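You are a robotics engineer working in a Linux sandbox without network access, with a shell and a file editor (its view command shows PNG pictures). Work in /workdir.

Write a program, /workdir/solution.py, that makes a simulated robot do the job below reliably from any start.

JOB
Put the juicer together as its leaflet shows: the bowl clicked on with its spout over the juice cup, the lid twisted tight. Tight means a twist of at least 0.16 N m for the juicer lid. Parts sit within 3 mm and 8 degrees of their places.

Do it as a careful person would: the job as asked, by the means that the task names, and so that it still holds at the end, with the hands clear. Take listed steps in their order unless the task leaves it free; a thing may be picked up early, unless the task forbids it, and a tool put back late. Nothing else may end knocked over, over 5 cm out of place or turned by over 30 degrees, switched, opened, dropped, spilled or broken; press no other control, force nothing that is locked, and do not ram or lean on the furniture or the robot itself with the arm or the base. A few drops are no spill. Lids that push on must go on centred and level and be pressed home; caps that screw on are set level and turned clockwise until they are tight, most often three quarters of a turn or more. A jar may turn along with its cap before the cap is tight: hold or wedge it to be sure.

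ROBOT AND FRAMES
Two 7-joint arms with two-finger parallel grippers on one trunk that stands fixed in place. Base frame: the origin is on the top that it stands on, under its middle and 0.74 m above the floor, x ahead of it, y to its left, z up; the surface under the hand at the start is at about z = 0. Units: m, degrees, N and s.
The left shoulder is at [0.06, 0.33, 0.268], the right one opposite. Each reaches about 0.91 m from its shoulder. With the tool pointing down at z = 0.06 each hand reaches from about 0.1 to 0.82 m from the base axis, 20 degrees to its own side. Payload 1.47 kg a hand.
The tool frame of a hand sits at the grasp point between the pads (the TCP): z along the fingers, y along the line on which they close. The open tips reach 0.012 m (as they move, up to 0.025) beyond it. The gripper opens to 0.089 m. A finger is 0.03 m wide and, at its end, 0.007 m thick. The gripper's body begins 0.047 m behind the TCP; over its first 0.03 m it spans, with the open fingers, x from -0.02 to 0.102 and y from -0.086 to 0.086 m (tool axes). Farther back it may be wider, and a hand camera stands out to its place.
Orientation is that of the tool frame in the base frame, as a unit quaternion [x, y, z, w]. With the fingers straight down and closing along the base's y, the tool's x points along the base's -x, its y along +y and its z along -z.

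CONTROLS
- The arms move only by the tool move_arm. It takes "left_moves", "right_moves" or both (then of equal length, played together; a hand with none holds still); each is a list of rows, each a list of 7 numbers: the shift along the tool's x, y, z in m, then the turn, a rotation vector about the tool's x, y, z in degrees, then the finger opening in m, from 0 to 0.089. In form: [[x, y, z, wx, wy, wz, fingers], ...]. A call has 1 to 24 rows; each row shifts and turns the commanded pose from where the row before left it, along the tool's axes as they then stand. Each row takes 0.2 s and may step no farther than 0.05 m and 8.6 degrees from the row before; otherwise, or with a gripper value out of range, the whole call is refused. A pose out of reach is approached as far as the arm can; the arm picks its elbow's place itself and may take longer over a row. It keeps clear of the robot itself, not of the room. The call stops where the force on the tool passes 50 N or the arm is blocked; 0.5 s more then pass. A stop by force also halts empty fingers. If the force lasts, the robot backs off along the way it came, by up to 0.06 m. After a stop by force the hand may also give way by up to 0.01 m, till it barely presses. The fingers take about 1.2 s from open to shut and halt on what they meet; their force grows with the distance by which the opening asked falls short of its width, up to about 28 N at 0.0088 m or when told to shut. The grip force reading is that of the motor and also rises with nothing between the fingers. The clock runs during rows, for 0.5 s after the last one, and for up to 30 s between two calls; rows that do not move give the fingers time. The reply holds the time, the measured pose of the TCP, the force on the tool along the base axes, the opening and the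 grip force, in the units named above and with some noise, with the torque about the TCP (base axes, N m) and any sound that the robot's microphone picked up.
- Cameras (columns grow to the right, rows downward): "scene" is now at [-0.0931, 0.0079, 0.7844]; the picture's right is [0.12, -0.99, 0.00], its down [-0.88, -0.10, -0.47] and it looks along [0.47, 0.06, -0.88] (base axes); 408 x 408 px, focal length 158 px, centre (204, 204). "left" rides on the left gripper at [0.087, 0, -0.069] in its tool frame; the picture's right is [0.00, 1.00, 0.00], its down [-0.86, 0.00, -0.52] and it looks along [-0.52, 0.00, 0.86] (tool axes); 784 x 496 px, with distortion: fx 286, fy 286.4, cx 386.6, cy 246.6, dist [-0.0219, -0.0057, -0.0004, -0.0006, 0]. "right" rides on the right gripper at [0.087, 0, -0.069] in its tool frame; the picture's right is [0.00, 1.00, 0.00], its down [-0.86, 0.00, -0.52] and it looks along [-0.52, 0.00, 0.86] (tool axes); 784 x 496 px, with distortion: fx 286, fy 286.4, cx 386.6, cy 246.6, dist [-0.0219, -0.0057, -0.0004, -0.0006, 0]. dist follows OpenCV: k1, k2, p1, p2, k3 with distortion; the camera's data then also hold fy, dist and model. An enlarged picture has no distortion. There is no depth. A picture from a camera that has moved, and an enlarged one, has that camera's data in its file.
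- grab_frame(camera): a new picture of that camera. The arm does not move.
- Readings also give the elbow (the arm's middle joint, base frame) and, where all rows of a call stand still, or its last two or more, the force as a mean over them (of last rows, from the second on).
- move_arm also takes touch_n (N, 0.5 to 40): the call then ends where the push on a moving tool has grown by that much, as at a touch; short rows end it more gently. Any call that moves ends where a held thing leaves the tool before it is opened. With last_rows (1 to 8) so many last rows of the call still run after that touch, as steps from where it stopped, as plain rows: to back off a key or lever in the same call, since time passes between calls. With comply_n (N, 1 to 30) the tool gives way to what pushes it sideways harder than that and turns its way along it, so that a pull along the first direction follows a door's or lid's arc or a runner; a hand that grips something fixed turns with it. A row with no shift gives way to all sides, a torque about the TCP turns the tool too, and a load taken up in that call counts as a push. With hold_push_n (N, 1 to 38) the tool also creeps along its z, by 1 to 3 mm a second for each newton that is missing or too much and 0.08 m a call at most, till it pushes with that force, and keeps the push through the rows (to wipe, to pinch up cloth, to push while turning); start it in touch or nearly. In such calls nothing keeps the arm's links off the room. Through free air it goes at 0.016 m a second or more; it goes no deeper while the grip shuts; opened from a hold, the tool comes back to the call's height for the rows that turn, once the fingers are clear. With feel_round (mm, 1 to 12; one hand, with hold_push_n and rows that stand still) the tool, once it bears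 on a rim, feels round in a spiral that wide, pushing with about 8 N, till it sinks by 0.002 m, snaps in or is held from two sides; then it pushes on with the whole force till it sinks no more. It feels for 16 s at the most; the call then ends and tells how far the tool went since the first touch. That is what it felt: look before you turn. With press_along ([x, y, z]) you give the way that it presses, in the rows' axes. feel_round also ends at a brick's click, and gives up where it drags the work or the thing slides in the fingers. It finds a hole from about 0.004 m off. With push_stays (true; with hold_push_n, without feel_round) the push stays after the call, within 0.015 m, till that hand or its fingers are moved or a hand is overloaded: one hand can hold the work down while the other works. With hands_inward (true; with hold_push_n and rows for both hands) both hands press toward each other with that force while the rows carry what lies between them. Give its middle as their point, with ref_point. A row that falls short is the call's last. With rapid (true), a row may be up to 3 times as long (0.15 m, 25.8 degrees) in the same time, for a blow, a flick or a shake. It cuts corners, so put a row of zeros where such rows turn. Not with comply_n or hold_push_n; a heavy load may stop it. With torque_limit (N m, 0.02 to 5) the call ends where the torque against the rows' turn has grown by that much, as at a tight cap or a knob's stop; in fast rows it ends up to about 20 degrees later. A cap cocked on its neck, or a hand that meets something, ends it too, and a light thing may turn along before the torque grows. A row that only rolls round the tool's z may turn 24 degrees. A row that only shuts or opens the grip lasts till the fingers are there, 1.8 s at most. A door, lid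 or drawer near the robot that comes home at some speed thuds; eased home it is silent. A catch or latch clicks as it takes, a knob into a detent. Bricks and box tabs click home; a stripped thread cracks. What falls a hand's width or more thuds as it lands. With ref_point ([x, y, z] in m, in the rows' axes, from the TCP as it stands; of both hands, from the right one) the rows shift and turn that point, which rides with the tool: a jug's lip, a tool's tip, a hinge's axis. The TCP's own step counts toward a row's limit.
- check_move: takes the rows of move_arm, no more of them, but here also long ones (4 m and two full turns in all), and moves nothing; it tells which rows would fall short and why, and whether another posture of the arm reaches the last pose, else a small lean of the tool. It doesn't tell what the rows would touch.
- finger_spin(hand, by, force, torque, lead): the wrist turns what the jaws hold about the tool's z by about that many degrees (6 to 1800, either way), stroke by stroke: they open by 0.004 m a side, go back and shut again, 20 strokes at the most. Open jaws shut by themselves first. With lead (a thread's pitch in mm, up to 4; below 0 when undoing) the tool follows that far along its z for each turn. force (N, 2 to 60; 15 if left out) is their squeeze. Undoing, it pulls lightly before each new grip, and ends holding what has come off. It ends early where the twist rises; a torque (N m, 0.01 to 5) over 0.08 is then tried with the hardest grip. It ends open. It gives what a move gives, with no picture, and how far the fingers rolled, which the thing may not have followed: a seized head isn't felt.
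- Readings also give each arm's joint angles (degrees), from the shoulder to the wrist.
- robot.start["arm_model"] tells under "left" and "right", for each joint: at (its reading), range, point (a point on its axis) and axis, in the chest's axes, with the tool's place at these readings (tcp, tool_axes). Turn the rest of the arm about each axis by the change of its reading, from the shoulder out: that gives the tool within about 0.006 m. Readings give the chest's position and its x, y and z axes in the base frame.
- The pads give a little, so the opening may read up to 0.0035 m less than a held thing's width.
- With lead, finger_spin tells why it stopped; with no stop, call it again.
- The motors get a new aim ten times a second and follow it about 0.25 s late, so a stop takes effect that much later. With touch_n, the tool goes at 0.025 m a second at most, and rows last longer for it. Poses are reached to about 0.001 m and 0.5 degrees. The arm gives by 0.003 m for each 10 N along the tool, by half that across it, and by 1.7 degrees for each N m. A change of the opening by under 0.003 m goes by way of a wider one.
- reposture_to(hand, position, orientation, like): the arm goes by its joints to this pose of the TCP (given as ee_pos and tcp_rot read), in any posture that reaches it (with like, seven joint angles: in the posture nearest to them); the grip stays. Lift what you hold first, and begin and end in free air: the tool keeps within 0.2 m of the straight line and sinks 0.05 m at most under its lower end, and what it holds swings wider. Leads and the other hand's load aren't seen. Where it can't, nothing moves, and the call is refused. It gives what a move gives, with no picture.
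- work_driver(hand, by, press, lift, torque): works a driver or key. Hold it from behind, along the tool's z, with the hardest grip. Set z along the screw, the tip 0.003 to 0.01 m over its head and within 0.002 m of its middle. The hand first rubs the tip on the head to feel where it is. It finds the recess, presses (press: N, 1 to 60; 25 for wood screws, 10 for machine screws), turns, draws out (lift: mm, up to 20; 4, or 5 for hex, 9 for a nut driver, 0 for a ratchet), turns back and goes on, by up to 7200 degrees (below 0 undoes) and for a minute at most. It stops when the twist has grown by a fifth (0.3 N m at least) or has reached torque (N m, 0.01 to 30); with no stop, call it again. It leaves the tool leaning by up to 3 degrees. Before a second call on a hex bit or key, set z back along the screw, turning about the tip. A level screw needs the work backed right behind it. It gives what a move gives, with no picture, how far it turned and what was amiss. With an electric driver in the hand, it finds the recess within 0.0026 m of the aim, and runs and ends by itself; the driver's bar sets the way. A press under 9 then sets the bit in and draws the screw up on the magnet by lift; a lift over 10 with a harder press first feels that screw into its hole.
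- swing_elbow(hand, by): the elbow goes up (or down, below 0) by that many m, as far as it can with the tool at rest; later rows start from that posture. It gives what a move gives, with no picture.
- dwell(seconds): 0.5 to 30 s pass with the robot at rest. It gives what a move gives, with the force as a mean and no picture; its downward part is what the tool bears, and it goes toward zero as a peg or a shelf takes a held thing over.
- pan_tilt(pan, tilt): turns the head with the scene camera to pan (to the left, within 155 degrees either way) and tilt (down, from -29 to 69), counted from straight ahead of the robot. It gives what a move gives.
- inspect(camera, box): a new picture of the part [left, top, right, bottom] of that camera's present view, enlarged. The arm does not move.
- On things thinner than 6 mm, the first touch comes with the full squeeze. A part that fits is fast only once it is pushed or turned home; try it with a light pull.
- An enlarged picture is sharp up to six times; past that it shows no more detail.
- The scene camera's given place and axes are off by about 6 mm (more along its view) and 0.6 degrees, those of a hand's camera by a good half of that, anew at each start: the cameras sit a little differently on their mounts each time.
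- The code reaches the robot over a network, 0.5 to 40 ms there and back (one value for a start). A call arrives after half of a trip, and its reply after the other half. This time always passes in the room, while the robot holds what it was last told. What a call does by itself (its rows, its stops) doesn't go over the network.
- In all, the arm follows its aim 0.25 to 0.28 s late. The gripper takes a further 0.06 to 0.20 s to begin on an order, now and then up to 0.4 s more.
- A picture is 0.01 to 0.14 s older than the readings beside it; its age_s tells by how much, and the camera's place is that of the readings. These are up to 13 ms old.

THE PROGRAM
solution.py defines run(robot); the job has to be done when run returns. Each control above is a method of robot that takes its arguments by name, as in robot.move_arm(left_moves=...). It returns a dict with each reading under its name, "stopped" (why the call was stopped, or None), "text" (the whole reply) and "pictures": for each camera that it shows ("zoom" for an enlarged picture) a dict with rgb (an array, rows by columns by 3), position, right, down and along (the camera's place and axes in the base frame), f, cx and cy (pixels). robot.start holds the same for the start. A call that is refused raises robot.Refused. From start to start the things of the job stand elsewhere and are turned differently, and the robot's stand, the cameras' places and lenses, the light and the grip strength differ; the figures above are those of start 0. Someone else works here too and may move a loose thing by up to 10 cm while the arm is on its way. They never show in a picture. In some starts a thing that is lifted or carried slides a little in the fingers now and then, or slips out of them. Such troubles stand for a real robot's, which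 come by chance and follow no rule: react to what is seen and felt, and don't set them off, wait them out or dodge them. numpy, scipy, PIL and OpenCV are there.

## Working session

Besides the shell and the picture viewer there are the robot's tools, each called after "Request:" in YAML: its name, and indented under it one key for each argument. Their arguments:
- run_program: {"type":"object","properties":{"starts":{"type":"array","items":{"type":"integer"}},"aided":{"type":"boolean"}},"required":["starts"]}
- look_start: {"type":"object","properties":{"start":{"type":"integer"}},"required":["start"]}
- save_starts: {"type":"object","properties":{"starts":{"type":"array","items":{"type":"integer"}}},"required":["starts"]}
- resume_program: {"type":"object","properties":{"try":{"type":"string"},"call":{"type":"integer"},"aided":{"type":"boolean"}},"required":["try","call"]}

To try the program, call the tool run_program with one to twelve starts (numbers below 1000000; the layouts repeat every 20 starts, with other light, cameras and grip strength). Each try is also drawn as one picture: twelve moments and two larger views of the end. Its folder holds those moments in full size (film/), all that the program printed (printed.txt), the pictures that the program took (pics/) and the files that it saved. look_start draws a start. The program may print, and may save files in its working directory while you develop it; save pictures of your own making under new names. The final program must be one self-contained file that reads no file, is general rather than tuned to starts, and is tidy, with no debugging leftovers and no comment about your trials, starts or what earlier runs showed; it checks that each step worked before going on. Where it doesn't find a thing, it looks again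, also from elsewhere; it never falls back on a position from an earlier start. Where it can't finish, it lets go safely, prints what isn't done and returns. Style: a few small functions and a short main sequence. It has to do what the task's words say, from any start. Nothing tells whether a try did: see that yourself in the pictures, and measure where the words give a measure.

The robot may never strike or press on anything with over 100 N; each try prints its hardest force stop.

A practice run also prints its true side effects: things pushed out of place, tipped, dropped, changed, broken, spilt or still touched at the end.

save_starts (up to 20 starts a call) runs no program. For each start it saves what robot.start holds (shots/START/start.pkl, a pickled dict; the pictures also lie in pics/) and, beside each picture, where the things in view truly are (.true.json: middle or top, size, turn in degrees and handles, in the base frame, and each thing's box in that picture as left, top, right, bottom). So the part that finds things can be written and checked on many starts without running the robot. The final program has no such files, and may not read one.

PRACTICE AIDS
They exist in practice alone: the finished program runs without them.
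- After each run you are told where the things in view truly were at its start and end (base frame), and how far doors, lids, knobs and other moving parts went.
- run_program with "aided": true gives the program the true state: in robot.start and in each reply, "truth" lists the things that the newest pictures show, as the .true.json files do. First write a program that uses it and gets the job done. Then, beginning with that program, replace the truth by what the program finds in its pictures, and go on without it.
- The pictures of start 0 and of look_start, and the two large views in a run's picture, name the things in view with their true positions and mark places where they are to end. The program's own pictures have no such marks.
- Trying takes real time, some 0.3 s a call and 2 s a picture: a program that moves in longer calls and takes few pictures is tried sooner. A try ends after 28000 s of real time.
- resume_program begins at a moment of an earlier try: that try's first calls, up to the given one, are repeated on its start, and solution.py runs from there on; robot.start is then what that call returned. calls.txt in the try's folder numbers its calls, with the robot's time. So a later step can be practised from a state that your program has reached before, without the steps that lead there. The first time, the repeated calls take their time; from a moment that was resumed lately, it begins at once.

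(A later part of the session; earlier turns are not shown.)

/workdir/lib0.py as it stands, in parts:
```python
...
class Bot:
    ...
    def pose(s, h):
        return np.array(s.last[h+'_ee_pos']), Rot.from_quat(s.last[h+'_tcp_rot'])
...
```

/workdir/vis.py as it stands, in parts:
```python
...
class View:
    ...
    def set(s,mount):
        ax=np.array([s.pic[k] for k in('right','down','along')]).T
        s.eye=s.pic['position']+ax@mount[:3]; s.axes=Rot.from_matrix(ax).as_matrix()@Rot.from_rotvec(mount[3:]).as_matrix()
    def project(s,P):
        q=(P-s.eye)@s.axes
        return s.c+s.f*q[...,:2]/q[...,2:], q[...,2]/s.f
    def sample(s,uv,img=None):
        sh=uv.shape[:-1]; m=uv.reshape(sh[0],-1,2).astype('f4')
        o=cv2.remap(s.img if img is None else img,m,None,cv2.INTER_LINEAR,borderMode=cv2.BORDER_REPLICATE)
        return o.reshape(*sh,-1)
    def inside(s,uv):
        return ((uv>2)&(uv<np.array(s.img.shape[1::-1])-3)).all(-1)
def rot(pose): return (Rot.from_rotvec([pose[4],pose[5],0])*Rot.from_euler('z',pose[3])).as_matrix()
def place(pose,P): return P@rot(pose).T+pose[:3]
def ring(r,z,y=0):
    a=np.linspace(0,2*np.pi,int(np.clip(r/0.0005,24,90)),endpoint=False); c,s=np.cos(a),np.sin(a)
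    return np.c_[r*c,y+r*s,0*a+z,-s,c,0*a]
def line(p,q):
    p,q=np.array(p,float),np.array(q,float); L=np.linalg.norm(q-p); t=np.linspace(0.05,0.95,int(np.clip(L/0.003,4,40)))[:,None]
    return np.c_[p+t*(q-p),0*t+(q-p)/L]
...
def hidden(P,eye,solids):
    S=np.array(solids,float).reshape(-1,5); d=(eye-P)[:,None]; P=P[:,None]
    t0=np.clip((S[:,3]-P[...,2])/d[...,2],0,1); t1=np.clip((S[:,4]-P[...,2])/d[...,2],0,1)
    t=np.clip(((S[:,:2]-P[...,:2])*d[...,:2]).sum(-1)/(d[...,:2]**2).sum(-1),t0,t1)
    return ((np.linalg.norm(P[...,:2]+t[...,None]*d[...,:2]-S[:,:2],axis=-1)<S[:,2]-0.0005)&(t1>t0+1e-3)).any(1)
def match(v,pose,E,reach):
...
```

View /workdir/v/a.png

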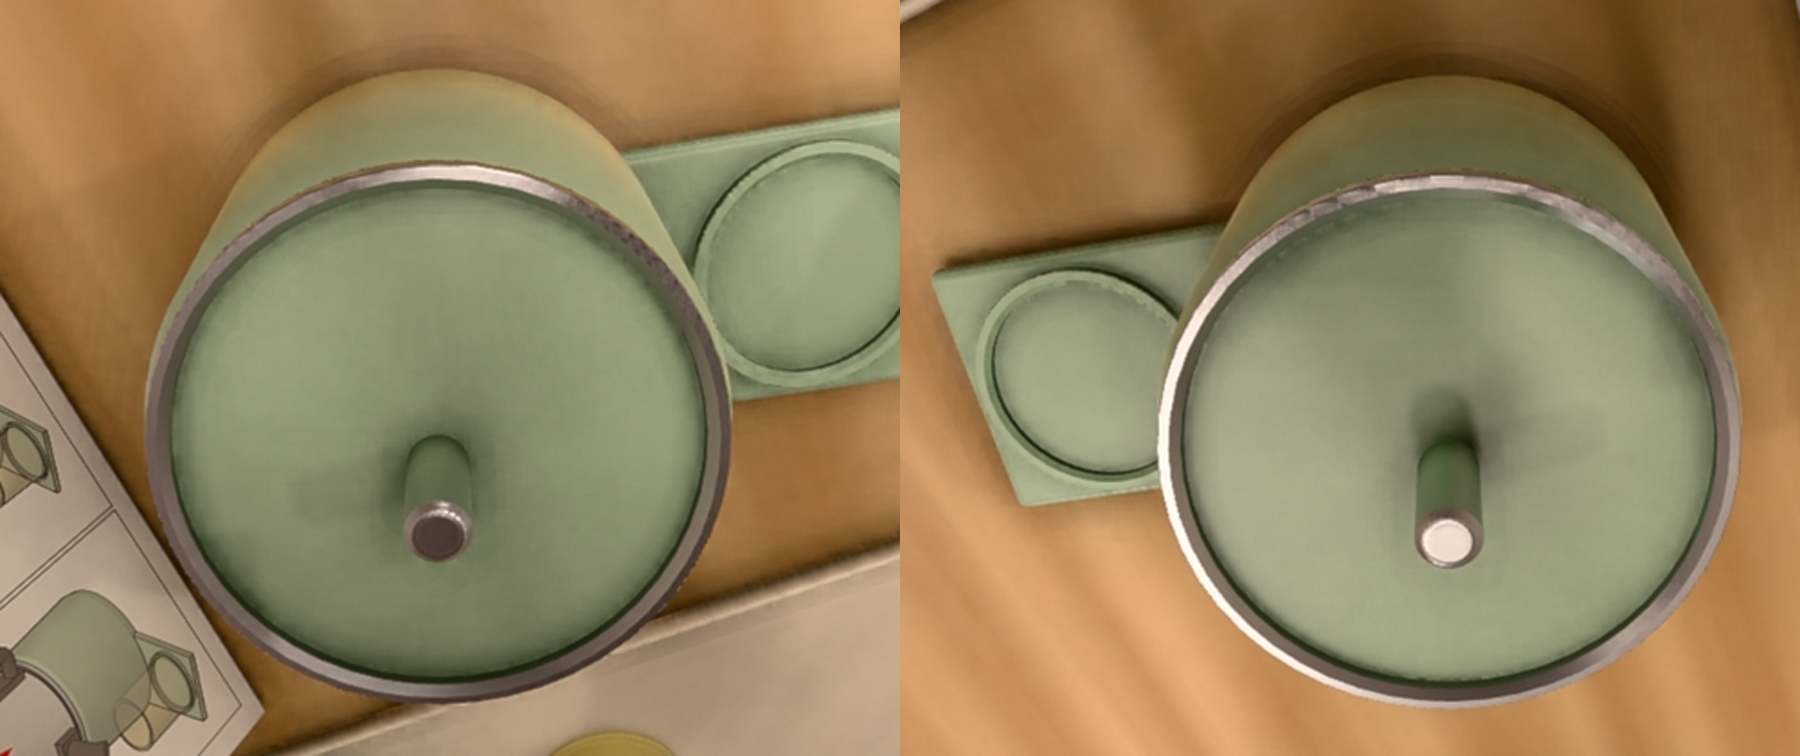

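```bash
cd /workdir; cat > sift.py <<'E'
from vis import *
import pickle,itertools
def pairs(V):
    sift=cv2.SIFT_create(contrastThreshold=0.02); K=[sift.detectAndCompute(cv2.cvtColor(v.pic['rgb'],cv2.COLOR_RGB2GRAY),None) for v in V]
    M=[]
    for i,j in itertools.combinations(range(len(V)),2):
        if K[i][1] is None or K[j][1] is None or len(K[j][1])<2: continue
        m=[a for a,b in cv2.BFMatcher().knnMatch(K[i][1],K[j][1],k=2) if a.distance<0.75*b.distance]
        if m: M.append((i,j,np.array([K[i][0][a.queryIdx].pt for a in m])-0.25,np.array([K[j][0][a.trainIdx].pt for a in m])-0.25))
    return M
def rays(v,uv):
    d=np.c_[(uv-v.c)/v.f,np.ones(len(uv))]@v.axes.T; return d/np.linalg.norm(d,axis=1,keepdims=True)
def gaps(V,M,m):
    for v in V: v.set(m)
    out=[]
    for i,j,a,b in M:
        n=np.cross(rays(V[i],a),rays(V[j],b)); out.append(n@(V[j].eye-V[i].eye)/np.linalg.norm(n,axis=1))
    return np.concatenate(out)
def calib(V):
    M=pairs(V); m=np.zeros(6)
    for sc in(0.003,0.001,0.0003):
        r=least_squares(lambda m:np.r_[gaps(V,M,m),m*0.01],m,loss='cauchy',f_scale=sc); m=r.x
    g=gaps(V,M,m); inl=abs(g)<0.0007
    J=r.jac; C=np.linalg.inv(J.T@J)*0.0002**2
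    return m,inl.sum(),len(g),np.median(abs(g[inl])),np.sqrt(np.diag(C))
if __name__=='__main__':
    out={}
    for s in range(20,26):
        S=pickle.load(open(f'runs/011_start{s}/shots.pkl','rb'))
        for h in('left','right'):
            V=[View(p) for p in S if p['cam']==h]
            m,n,N,e,sd=calib(V); out[s,h]=m
            print(s,h,(m[:3]*1000).round(1),np.degrees(m[3:]).round(2),n,N,round(e*1000,3),(sd[:3]*1000).round(2),np.degrees(sd[3:]).round(3))
    pickle.dump(out,open('sift.pkl','wb'))
E
python sift.py
```

```text
20 left [ -0.2  34.1 -53.6] [-0.17  0.27 -0.06] 473 1066 0.026 [0.11 3.63 5.93] [0.019 0.023 0.019]
20 right [ -14.4 -284.4  473. ] [ 0.25  5.94 -9.95] 835 1653 0.143 [ 0.11 15.68 25.91] [0.013 0.03  0.047]
21 left [24.4 -4.2  2.7] [-0.48 -8.71 14.9 ] 525 1180 0.002 [0.06 3.29 5.34] [0.023 0.015 0.026]
21 right [   0.5 -189.4  481.7] [  6.22  -0.82 -23.41] 349 899 0.006 [ 0.04  7.08 11.72] [0.01  0.011 0.016]
22 left [  0.4 -11.7 188.4] [ 0.91  1.09 -1.22] 610 1233 0.002 [0.02 3.13 5.16] [0.009 0.013 0.022]
22 right [ 0.2 55.2 75. ] [ 0.26  0.45 -2.13] 267 730 0.067 [ 0.03  6.81 11.31] [0.024 0.028 0.025]
23 left [-0.2 93.4 14.4] [ 0.94 -6.95 14.18] 544 1285 0.001 [0.02 2.85 4.69] [0.001 0.012 0.026]
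23 right [  0.8 -29.7 216.9] [ 0.08  0.97 -2.07] 290 663 0.063 [0.03 4.21 7.06] [0.035 0.019 0.031]
24 left [  0.1  11.9 -26.2] [ 0.04 -0.12  0.04] 917 1962 0.028 [0.04 3.12 5.19] [0.015 0.014 0.031]
24 right [ -0.4 132.9 -51.1] [ 0.02 -0.95  1.19] 414 1195 0.076 [ 0.03  6.41 10.66] [0.022 0.015 0.029]
25 left [  5.1  13.4 -20. ] [-0.11 -3.04  4.74] 638 1378 0.002 [0.11 3.09 5.41] [0.026 0.018 0.029]
25 right [-10.1  39.5 -59. ] [ 0.26  2.63 -3.65] 582 1346 0.077 [0.05 2.17 3.42] [0.017 0.013 0.016]
```

```bash
cd /workdir; python - <<'E'
s=open('sift.py').read()
s=s.replace("""    M=pairs(V); m=np.zeros(6)
""","""    M0=pairs(V); m=np.zeros(6); M=[]
    for v in V: v.set(m)
    for i,j,a,b in M0:
        ra,rb=rays(V[i],a),rays(V[j],b); n=np.cross(ra,rb); s=np.linalg.norm(n,axis=1); d=V[j].eye-V[i].eye
        t=(np.cross(d,rb)*n).sum(1)/s**2; P=V[i].eye+t[:,None]*ra
        ok=(s>0.12)&(abs(n@d/s)<0.012)&(t>0.14)&(P[:,2]>-0.03)&(P[:,2]<0.28)
        if ok.any(): M.append((i,j,a[ok],b[ok]))
""").replace("np.r_[gaps(V,M,m),m*0.01]","np.r_[gaps(V,M,m),m*0.05]")
open('sift.py','w').write(s)
E
python sift.py
```

```text
20 left [ -0.   23.3 -36.3] [-0.18  0.23 -0.06] 232 345 0.16 [0.11 3.91 6.35] [0.021 0.023 0.019]
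20 right [ 1.2 -1.4  0.8] [ 0.09  0.35 -0.21] 584 782 0.181 [0.07 2.14 3.55] [0.014 0.017 0.027]
21 left [-1.6 -3.7 -2.2] [-0.32 -0.02  0.35] 235 326 0.109 [0.16 2.45 4.04] [0.02  0.029 0.038]
21 right [ 1.  -2.4  1.7] [-0.53 -0.26 -0.14] 122 186 0.122 [0.52 2.33 3.83] [0.03  0.171 0.276]
22 left [ 0.2 -0.3  5.2] [-0.   -0.14  0.34] 138 207 0.103 [0.16 2.96 5.1 ] [0.035 0.021 0.032]
22 right [4.5 9.  2.7] [ 0.09 -0.73  0.2 ] 75 171 0.114 [0.16 3.09 5.21] [0.044 0.025 0.033]
23 left [ -1.2  22.7 -38.8] [-0.16 -0.35  0.76] 183 297 0.085 [0.1  4.58 7.94] [0.037 0.016 0.025]
23 right [ 0.1 -1.2  0.1] [-0.44  0.17 -0.06] 91 134 0.088 [0.17 2.04 3.35] [0.031 0.03  0.02 ]
24 left [ -0.3   9.7 -22.7] [ 0.04 -0.03 -0.09] 466 639 0.103 [0.11 4.09 6.78] [0.018 0.026 0.035]
24 right [ 1.2 -4.  -1.8] [ 0.09  0.48 -1.07] 246 378 0.17 [0.1  2.5  4.12] [0.021 0.016 0.016]
25 left [-3.1  4.2 -4.4] [-0.08 -0.23  0.21] 297 381 0.121 [0.11 2.66 4.68] [0.025 0.02  0.03 ]
25 right [ -2.2  14.1 -18.9] [ 0.14  0.23 -0.13] 363 450 0.121 [0.11 2.66 4.26] [0.017 0.019 0.023]
```

```bash
cd /workdir; cat > rz.py <<'E'
from vis import *
import pickle
def grads(v):
    v.gx=cv2.Sobel(v.img,cv2.CV_32F,1,0)/8; v.gy=cv2.Sobel(v.img,cv2.CV_32F,0,1)/8
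def rzmap(V,c,rs,zs,arc='all',N=48):
    tot=np.zeros((len(zs),len(rs))); 
    for v in V:
        if not hasattr(v,'gx'): grads(v)
        a0=np.arctan2(*(v.eye[:2]-c[:2])[::-1])
        a=a0+{'all':np.linspace(0,2*np.pi,N,endpoint=False),'near':np.linspace(-1.3,1.3,N),'far':np.pi+np.linspace(-1.5,1.5,N)}[arc]
        R,Z,A=np.meshgrid(rs,zs,a); P=np.stack([c[0]+R*np.cos(A),c[1]+R*np.sin(A),c[2]+Z],-1)
        uv,px=v.project(P); t=v.project(P+1e-3*np.stack([-np.sin(A),np.cos(A),0*A],-1))[0]-uv; t/=np.linalg.norm(t,axis=-1,keepdims=True)
        g=np.linalg.norm(v.sample(uv,v.gx)*t[...,1:]-v.sample(uv,v.gy)*t[...,:1],axis=-1)*v.inside(uv)
        tot+=np.sqrt(g).mean(-1)
    return tot/len(V)
def peaks(M,rs,zs,n=8):
    from scipy.ndimage import maximum_filter
    I=np.argwhere((M==maximum_filter(M,(9,5)))); I=sorted(I,key=lambda i:-M[tuple(i)])[:n]
    return [(round(rs[j]*1000,1),round(zs[i]*1000,1),round(M[i,j],3)) for i,j in I]
if __name__=='__main__':
    from scipy.optimize import minimize
    from mont import mont
    C=pickle.load(open('sift.pkl','rb')); ims=[]
    for s,h in((20,'right'),(21,'left'),(25,'left'),(23,'right')):
        S=pickle.load(open(f'runs/011_start{s}/shots.pkl','rb')); V=[View(p,C[s,h]) for p in S if p['cam']==h and p['tag']=='base']
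        t=[t for t in S[0]['truth'] if t['name']=='juicer base'][0]; a=np.radians(t['yaw']); c0=np.array(t['centre'][:2])+0.0365*np.array([-np.sin(a),np.cos(a)])
        rs=np.arange(0.048,0.06,0.00025); zs=np.arange(0.09,0.12,0.001)
        best=min(((-(rzmap(V,np.r_[c0+[dx,dy],0],rs[::2],zs[::2],N=16)**4).sum(),dx,dy) for dx in np.arange(-.002,.0021,.001) for dy in np.arange(-.002,.0021,.001)))
        r=minimize(lambda d:-(rzmap(V,np.r_[c0+d/1000,0],rs,zs[::2],N=24)**4).sum(),np.array(best[1:])*1000+0.01,method='Nelder-Mead',options=dict(xatol=0.05,fatol=1,initial_simplex=np.array(best[1:])*1000+np.array([[0,0],[.5,0],[0,.5]])))
        c=np.r_[c0+r.x/1000,0]; print(s,h,'axis off',r.x)
        r1=np.arange(0.002,0.009,0.0002); z1=np.arange(0.12,0.145,0.0005); print(' shaft',peaks(rzmap(V,c,r1,z1),r1,z1,3))
        zs=np.arange(0.09,0.12,0.0005)
        row=[]
        for arc in('all','near','far'):
            M=rzmap(V,c,rs,zs,arc); print(' ',arc,peaks(M,rs,zs,4)); row.append(M)
        r1=np.arange(0.055,0.068,0.00025); z1=np.arange(-0.01,0.04,0.001); print(' foot',peaks(rzmap(V,c,r1,z1,'near'),r1,z1,3))
        r1=np.arange(0.024,0.036,0.00025); z1=np.arange(-0.002,0.02,0.0005)
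        o=[]
        for d in np.arange(0.096,0.104,0.0005):
            for e in np.arange(-0.002,0.0021,0.001):
                cc=c+d*np.array([np.sin(a),-np.cos(a),0])+e*np.array([np.cos(a),np.sin(a),0]); M=rzmap(V,cc,r1[::2],z1[::2],N=24); o.append(((M**4).sum(),d,e,cc))
        _,d,e,cc=max(o,key=lambda x:x[0]); print(' ring',round(d,4),round(e,4),peaks(rzmap(V,cc,r1,z1),r1,z1,3))
E
python rz.py | sed 's/np.float64//g'
```

```text
20 right axis off [-0.6169 -0.2415]
 shaft [((4.6), (123.5), (0.251)), ((6.2), (141.5), (0.069))]
  all [((54.8), (98.0), (0.295)), ((54.3), (93.5), (0.253)), ((56.8), (98.5), (0.251)), ((54.0), (90.5), (0.241))]
  near [((54.8), (98.5), (0.306)), ((56.8), (98.5), (0.262)), ((55.8), (90.0), (0.227)), ((52.5), (94.5), (0.196))]
  far [((54.8), (98.0), (0.287)), ((52.5), (93.5), (0.279)), ((50.0), (100.0), (0.253)), ((57.0), (98.0), (0.241))]
 foot [((63.2), (8.0), (0.227)), ((66.2), (-10.0), (0.117)), ((55.0), (39.0), (0.113))]
 ring 0.099 -0.001 [((30.3), (6.0), (0.148)), ((29.3), (2.0), (0.144)), ((27.8), (5.5), (0.135))]
21 left axis off [-0.3589  1.0923]
 shaft [((4.6), (128.5), (0.235)), ((2.0), (120.0), (0.16)), ((2.0), (138.5), (0.109))]
  all [((54.8), (103.5), (0.306)), ((57.0), (103.0), (0.268)), ((54.3), (99.0), (0.253)), ((56.0), (96.5), (0.232))]
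  near [((54.8), (103.0), (0.329)), ((56.8), (102.5), (0.292)), ((55.5), (93.5), (0.248)), ((52.8), (100.5), (0.187))]
  far [((54.8), (103.5), (0.284)), ((52.3), (99.0), (0.252)), ((56.8), (103.5), (0.248)), ((59.8), (92.0), (0.236))]
 foot [((63.0), (15.0), (0.202)), ((55.0), (39.0), (0.118)), ((55.0), (28.0), (0.109))]
 ring 0.098 0.001 [((30.0), (11.5), (0.151)), ((30.0), (6.5), (0.143)), ((31.0), (9.5), (0.14))]
25 left axis off [-0.3364  0.4713]
 shaft [((4.2), (142.0), (0.251)), ((2.0), (131.0), (0.169)), ((6.8), (121.5), (0.15))]
  all [((54.5), (115.5), (0.328)), ((56.5), (115.5), (0.283)), ((54.0), (111.0), (0.268)), ((56.3), (112.5), (0.263))]
  near [((54.5), (116.0), (0.338)), ((56.5), (116.0), (0.301)), ((55.3), (106.5), (0.251)), ((53.5), (96.5), (0.219))]
  far [((54.5), (115.5), (0.318)), ((52.5), (110.5), (0.306)), ((50.0), (117.0), (0.277)), ((56.5), (115.5), (0.265))]
 foot [((62.8), (26.0), (0.25)), ((55.2), (39.0), (0.108)), ((59.8), (18.0), (0.104))]
 ring 0.1025 0.0 [((30.0), (13.5), (0.199)), ((30.0), (10.5), (0.197)), ((33.8), (5.0), (0.178))]
23 right axis off [1. 0.]
 shaft [((4.6), (131.5), (0.266)), ((6.2), (130.0), (0.197)), ((2.0), (121.5), (0.171))]
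  all [((54.5), (105.5), (0.339)), ((56.5), (105.5), (0.287)), ((54.0), (100.5), (0.279)), ((52.5), (103.5), (0.271))]
  near [((54.5), (106.0), (0.362)), ((56.5), (106.0), (0.317)), ((55.3), (96.5), (0.261)), ((52.5), (104.0), (0.198))]
  far [((52.8), (103.0), (0.338)), ((54.5), (105.5), (0.317)), ((49.0), (108.0), (0.284)), ((57.0), (94.0), (0.265))]
 foot [((62.8), (14.0), (0.239)), ((65.8), (-10.0), (0.108)), ((55.0), (38.0), (0.108))]
 ring 0.0985 -0.001 [((29.8), (13.5), (0.169)), ((30.0), (8.5), (0.165)), ((27.5), (14.5), (0.154))]
```

```bash
cd /workdir; cat >> vis.py <<'E'

MODELS={'base':dict(
  edges=[ring(0.0546,0.1052),ring(0.0566,0.1052),ring(0.0046,0.131),ring(0.063,0.0155),ring(0.030,0.013,-0.1),
         line([0.036,-0.06,0.009],[0.036,-0.136,0.009]),line([-0.036,-0.06,0.009],[-0.036,-0.136,0.009]),line([-0.036,-0.136,0.009],[0.036,-0.136,0.009])],
  flanks=[],solids=[(0.063,0.0,0.016),(0.061,0,0.06),(0.0585,0,0.09),(0.0566,0,0.104)])}
def outline(name,v,pose,blockers=()):
    m=MODELS[name]; eye=(v.eye-pose[:3])@rot(pose)
    E=np.vstack(m['edges']+[flanks(*f,eye) for f in m['flanks']])
    ok=~hidden(E[:,:3],eye,[(0,0,*s) for s in m['solids']])&~hidden(place(pose,E[:,:3]),v.eye,blockers)
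    return E[ok&v.inside(v.project(place(pose,E[:,:3]))[0])]
def normals(v,pose,E):
    uv,px=v.project(place(pose,E[:,:3])); t=v.project(place(pose,E[:,:3]+1e-3*E[:,3:6]))[0]-uv
    return uv,t[:,::-1]*[1,-1]/np.linalg.norm(t,axis=1,keepdims=True),px
def scan(v,pose,E,shifts):
    uv,n,px=normals(v,pose,E); q=v.project(place(pose,E[:,:3])+shifts[:,None])[0]
    g=np.linalg.norm(v.sample(q+n)-v.sample(q-n),axis=-1)
    return np.sqrt(np.minimum(g,0.1)).mean(1)
def grid(*axes): return np.stack(np.meshgrid(*axes),-1).reshape(-1,len(axes))
def span(r,step): return np.arange(-r,r+1e-9,step)
def align(name,v,pose,reach,dz=(0,),blockers=()):
    E=outline(name,v,pose,blockers); pose=pose.copy()
    for r,step,z,k in((reach,0.001,dz,2),(0.001,0.0005,span(0.001,0.001)*(len(dz)>1),1)):
        sh=grid(span(r,step),span(r,step),z); pose[:3]+=sh[scan(v,pose,E[::k],sh).argmax()]
    return pose
def calibrate(V,pose):
    poses=[align('base',v,pose,0.009,span(0.006,0.002)) for v in V]
    x=np.r_[np.zeros(6),pose[[0,1,3]]]
    def at(x): return np.array([x[6],x[7],0,x[8],0,0])
    for reach in(0.001,0.0008,0.0008):
        obs=[]
        for v,p in zip(V,poses):
            E=outline('base',v,p); q,n,px,g,ok=match(v,p,E,reach); obs.append((v,E[ok,:3],q[ok],n[ok],px[ok]))
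        def res(x):
            out=[x[:3]*0.05,x[3:6]*0.02]
            for v,P,q,n,px in obs:
                v.set(x[:6]); out.append(((v.project(place(at(x),P))[0]-q)*n).sum(1)*px)
            return np.concatenate(out)
        x=least_squares(res,x,x_scale=0.001).x if reach==0.001 else x
        r=least_squares(res,x,loss='cauchy',f_scale=0.0003,x_scale=0.001); x=r.x; e=res(x); poses=[at(x)]*len(V)
    return x[:6],at(x),np.median(abs(e)),np.mean(abs(e)<0.0005)
def tpose(t):
    a=np.radians(t['yaw']); off={'juicing bowl':[-0.0185,0.0235],'juicer base':[0,0.0365]}.get(t['name'],[0,0])
    c=np.array(t['centre'][:2])+off[0]*np.array([np.cos(a),np.sin(a)])+off[1]*np.array([-np.sin(a),np.cos(a)])
    return np.array([*c,t['foot_top_z'][0],a,0,0])
E
cat > t1.py <<'E'
from vis import *
import pickle,time
out={}
for s in range(20,26):
    S=pickle.load(open(f'runs/011_start{s}/shots.pkl','rb'))
    p0=tpose([t for t in S[0]['truth'] if t['name']=='juicer base'][0])
    for h in('left','right'):
        pics=[p for p in S if p['cam']==h and p['tag']=='base']
        for sel in((0,1,2,3,4,5),(0,2,3,5),(0,2,4),(1,3,5)):
            t=time.time(); m,p,e,fr=calibrate([View(pics[i]) for i in sel],p0+[0.003,-0.002,0,0.01,0,0])
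            if len(sel)==6: out[s,h]=m,p
            print(s,h,len(sel),(m[:3]*1000).round(1),np.degrees(m[3:]).round(2),((p-p0)[:2]*1000).round(2),round(np.degrees(p[3]-p0[3]),2),round(e*1000,3),round(fr,2),round(time.time()-t,1))
pickle.dump(out,open('cal.pkl','wb'))
E
python t1.py
```

```text
20 left 6 [-3.2  2.6 -1.4] [-0.11  1.27 -1.54] [-0.28  0.25] 2.2 0.171 0.8 0.6
20 left 4 [-6.9  3.1 -1.1] [-0.06  2.65 -3.88] [-0.19  0.25] 5.03 0.155 0.82 0.4
20 left 3 [-3.3  2.6 -1.2] [-0.1   1.08 -0.84] [-0.17  0.36] 1.55 0.124 0.83 0.3
20 left 3 [11.7  3.  -1. ] [-0.12 -4.01  7.58] [-0.49 -0.05] -8.36 0.134 0.83 0.3
20 right 6 [12.4  2.7 -4.3] [-0.02 -3.58  6.51] [-0.73 -0.28] -7.15 0.196 0.82 0.5
20 right 4 [32.7  7.1 -1.3] [ -0.16 -10.82  18.76] [-0.73 -0.15] -21.05 0.152 0.87 0.4
20 right 3 [19.3  3.6 -3.7] [-0.1  -6.16 11.27] [-0.71 -0.16] -12.73 0.169 0.83 0.3
20 right 3 [ 0.5  1.3 -4.7] [-0.12  0.58 -0.63] [-0.7  -0.49] 1.19 0.164 0.85 0.3
21 left 6 [-2.7 -2.5 -3. ] [-0.27  0.38 -0.3 ] [-0.38  1.11] 1.2 0.173 0.81 0.5
21 left 4 [-2.3 -2.8 -3. ] [-0.32  0.28 -0.3 ] [-0.36  1.1 ] 1.18 0.17 0.85 0.3
21 left 3 [-1.7 -2.8 -3. ] [-0.32  0.03  0.29] [-0.31  1.05] 0.36 0.169 0.81 0.5
21 left 3 [-2.7 -2.5 -3. ] [-0.26  0.38 -0.3 ] [-0.4   1.17] 1.29 0.176 0.82 0.3
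21 right 6 [ 2.9  0.5 -2.8] [-0.5  -0.99  1.26] [-0.32  1.74] -1.03 0.173 0.79 0.5
21 right 4 [-0.1  0.8 -2.5] [-0.44 -0.07  0.08] [-0.32  1.79] 0.31 0.169 0.8 0.4
21 right 3 [12.6  1.  -2.4] [-0.51 -4.46  7.37] [-0.45  1.89] -8.34 0.129 0.83 0.4
21 right 3 [ 7.9  1.  -2.6] [-0.43 -2.68  3.93] [-0.23  1.66] -4.22 0.13 0.79 0.3
22 left 6 [-8.4  2.5 -1.6] [-0.25  3.01 -5.05] [0.1  0.48] 6.27 0.193 0.81 0.7
22 left 4 [-6.7  2.4 -1.5] [-0.23  2.36 -3.83] [0.11 0.53] 5.19 0.153 0.86 0.4
22 left 3 [-46.1  14.    5.2] [ -0.25  16.97 -28.33] [0.2  0.59] 33.35 0.168 0.84 0.4
22 left 3 [-6.9  2.1 -1.5] [-0.33  2.47 -4.21] [0.03 0.48] 5.51 0.179 0.85 0.3
22 right 6 [ 3.7 -0.7 -5.8] [ 0.19 -0.71  0.73] [0.81 0.79] -0.31 0.191 0.81 0.5
22 right 4 [ 4.4 -0.4 -5.5] [ 0.28 -0.86  0.75] [0.81 0.77] -0.45 0.179 0.84 0.3
22 right 3 [ 2.8 -0.8 -5.9] [ 0.2  -0.44  0.25] [0.84 0.84] 0.27 0.146 0.82 0.3
22 right 3 [ 9.1 -0.8 -5.4] [ 0.07 -2.45  3.8 ] [0.76 0.7 ] -3.9 0.161 0.85 0.3
23 left 6 [-2.5  2.1 -3.8] [-0.07  0.16 -0.12] [ 0.16 -0.36] 0.42 0.151 0.81 0.5
23 left 4 [ 0.5  2.5 -3.7] [ 0.01 -0.84  1.51] [ 0.13 -0.37] -1.55 0.13 0.8 0.4
23 left 3 [28.   5.6 -1.6] [ -0.11 -10.09  16.09] [-0.19 -0.28] -18.39 0.142 0.84 0.3
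23 left 3 [-2.   1.8 -3.8] [-0.17  0.    0.09] [ 0.16 -0.29] 0.24 0.128 0.83 0.3
23 right 6 [-0.8 -1.7 -0.5] [-0.54  0.49 -0.75] [ 0.99 -0.05] 1.36 0.154 0.81 0.6
23 right 4 [ 3.  -2.  -0.5] [-0.62 -0.85  1.61] [ 1.06 -0.03] -1.18 0.127 0.87 0.4
23 right 3 [ 1.  -1.8 -0.6] [-0.58 -0.03 -0.06] [ 1.05 -0.11] 0.32 0.115 0.84 0.4
23 right 3 [-0.1 -1.5 -0.5] [-0.49  0.21 -0.02] [1.01 0.01] 0.68 0.124 0.84 0.3
24 left 6 [ 0.   0.9 -7.7] [ 0.08 -0.16  0.19] [ 0.25 -0.75] 0.32 0.159 0.81 0.8
24 left 4 [ 0.7  1.2 -7.5] [ 0.14 -0.31  0.29] [ 0.27 -0.74] 0.14 0.151 0.81 0.4
24 left 3 [-0.3  0.4 -7.8] [-0.02 -0.14  0.36] [ 0.36 -0.78] 0.06 0.13 0.83 0.4
24 left 3 [ 0.1  1.  -7.5] [ 0.08 -0.16  0.12] [ 0.19 -0.69] 0.52 0.132 0.81 0.4
24 right 6 [ 5.2 -3.4 -2.9] [ 0.01 -0.72  0.65] [-0.68 -1.11] -1.01 0.149 0.84 0.8
24 right 4 [13.6 -2.5 -2.4] [ 0.08 -3.48  5.35] [-0.8  -1.12] -5.63 0.146 0.85 0.4
24 right 3 [-0.7 -3.4 -2.9] [ 0.02  1.29 -2.85] [-0.54 -1.29] 3.04 0.14 0.84 0.4
24 right 3 [18.5 -2.4 -1.9] [-0.08 -4.99  7.37] [-0.88 -1.06] -8.65 0.128 0.86 0.4
25 left 6 [-3.3 -1.3  3.6] [-0.11 -0.09 -0.05] [-0.25  0.32] 0.28 0.176 0.79 0.6
25 left 4 [-3.7 -1.4  3.7] [-0.13  0.05 -0.18] [-0.25  0.36] 0.49 0.155 0.79 0.4
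25 left 3 [-9.9 -0.7  4. ] [-0.09  2.14 -3.51] [-0.28  0.38] 4.43 0.132 0.83 0.4
25 left 3 [12.4 -1.1  3.7] [-0.23 -5.47  8.66] [-0.2   0.29] -10.03 0.19 0.77 0.3
25 right 6 [-3.   5.  -2.8] [ 0.15  0.69 -1.12] [-0.84  0.48] 1.8 0.182 0.82 0.6
25 right 4 [-4.8  5.4 -2.6] [ 0.2   1.3  -2.06] [-0.82  0.57] 3.26 0.139 0.87 0.4
25 right 3 [-18.8   5.9  -1.9] [ -0.05   6.34 -10.9 ] [-0.81  0.45] 12.99 0.145 0.84 0.3
25 right 3 [ 9.5  5.4 -2.5] [ 0.13 -3.68  6.22] [-0.83  0.41] -7.54 0.133 0.84 0.3
```

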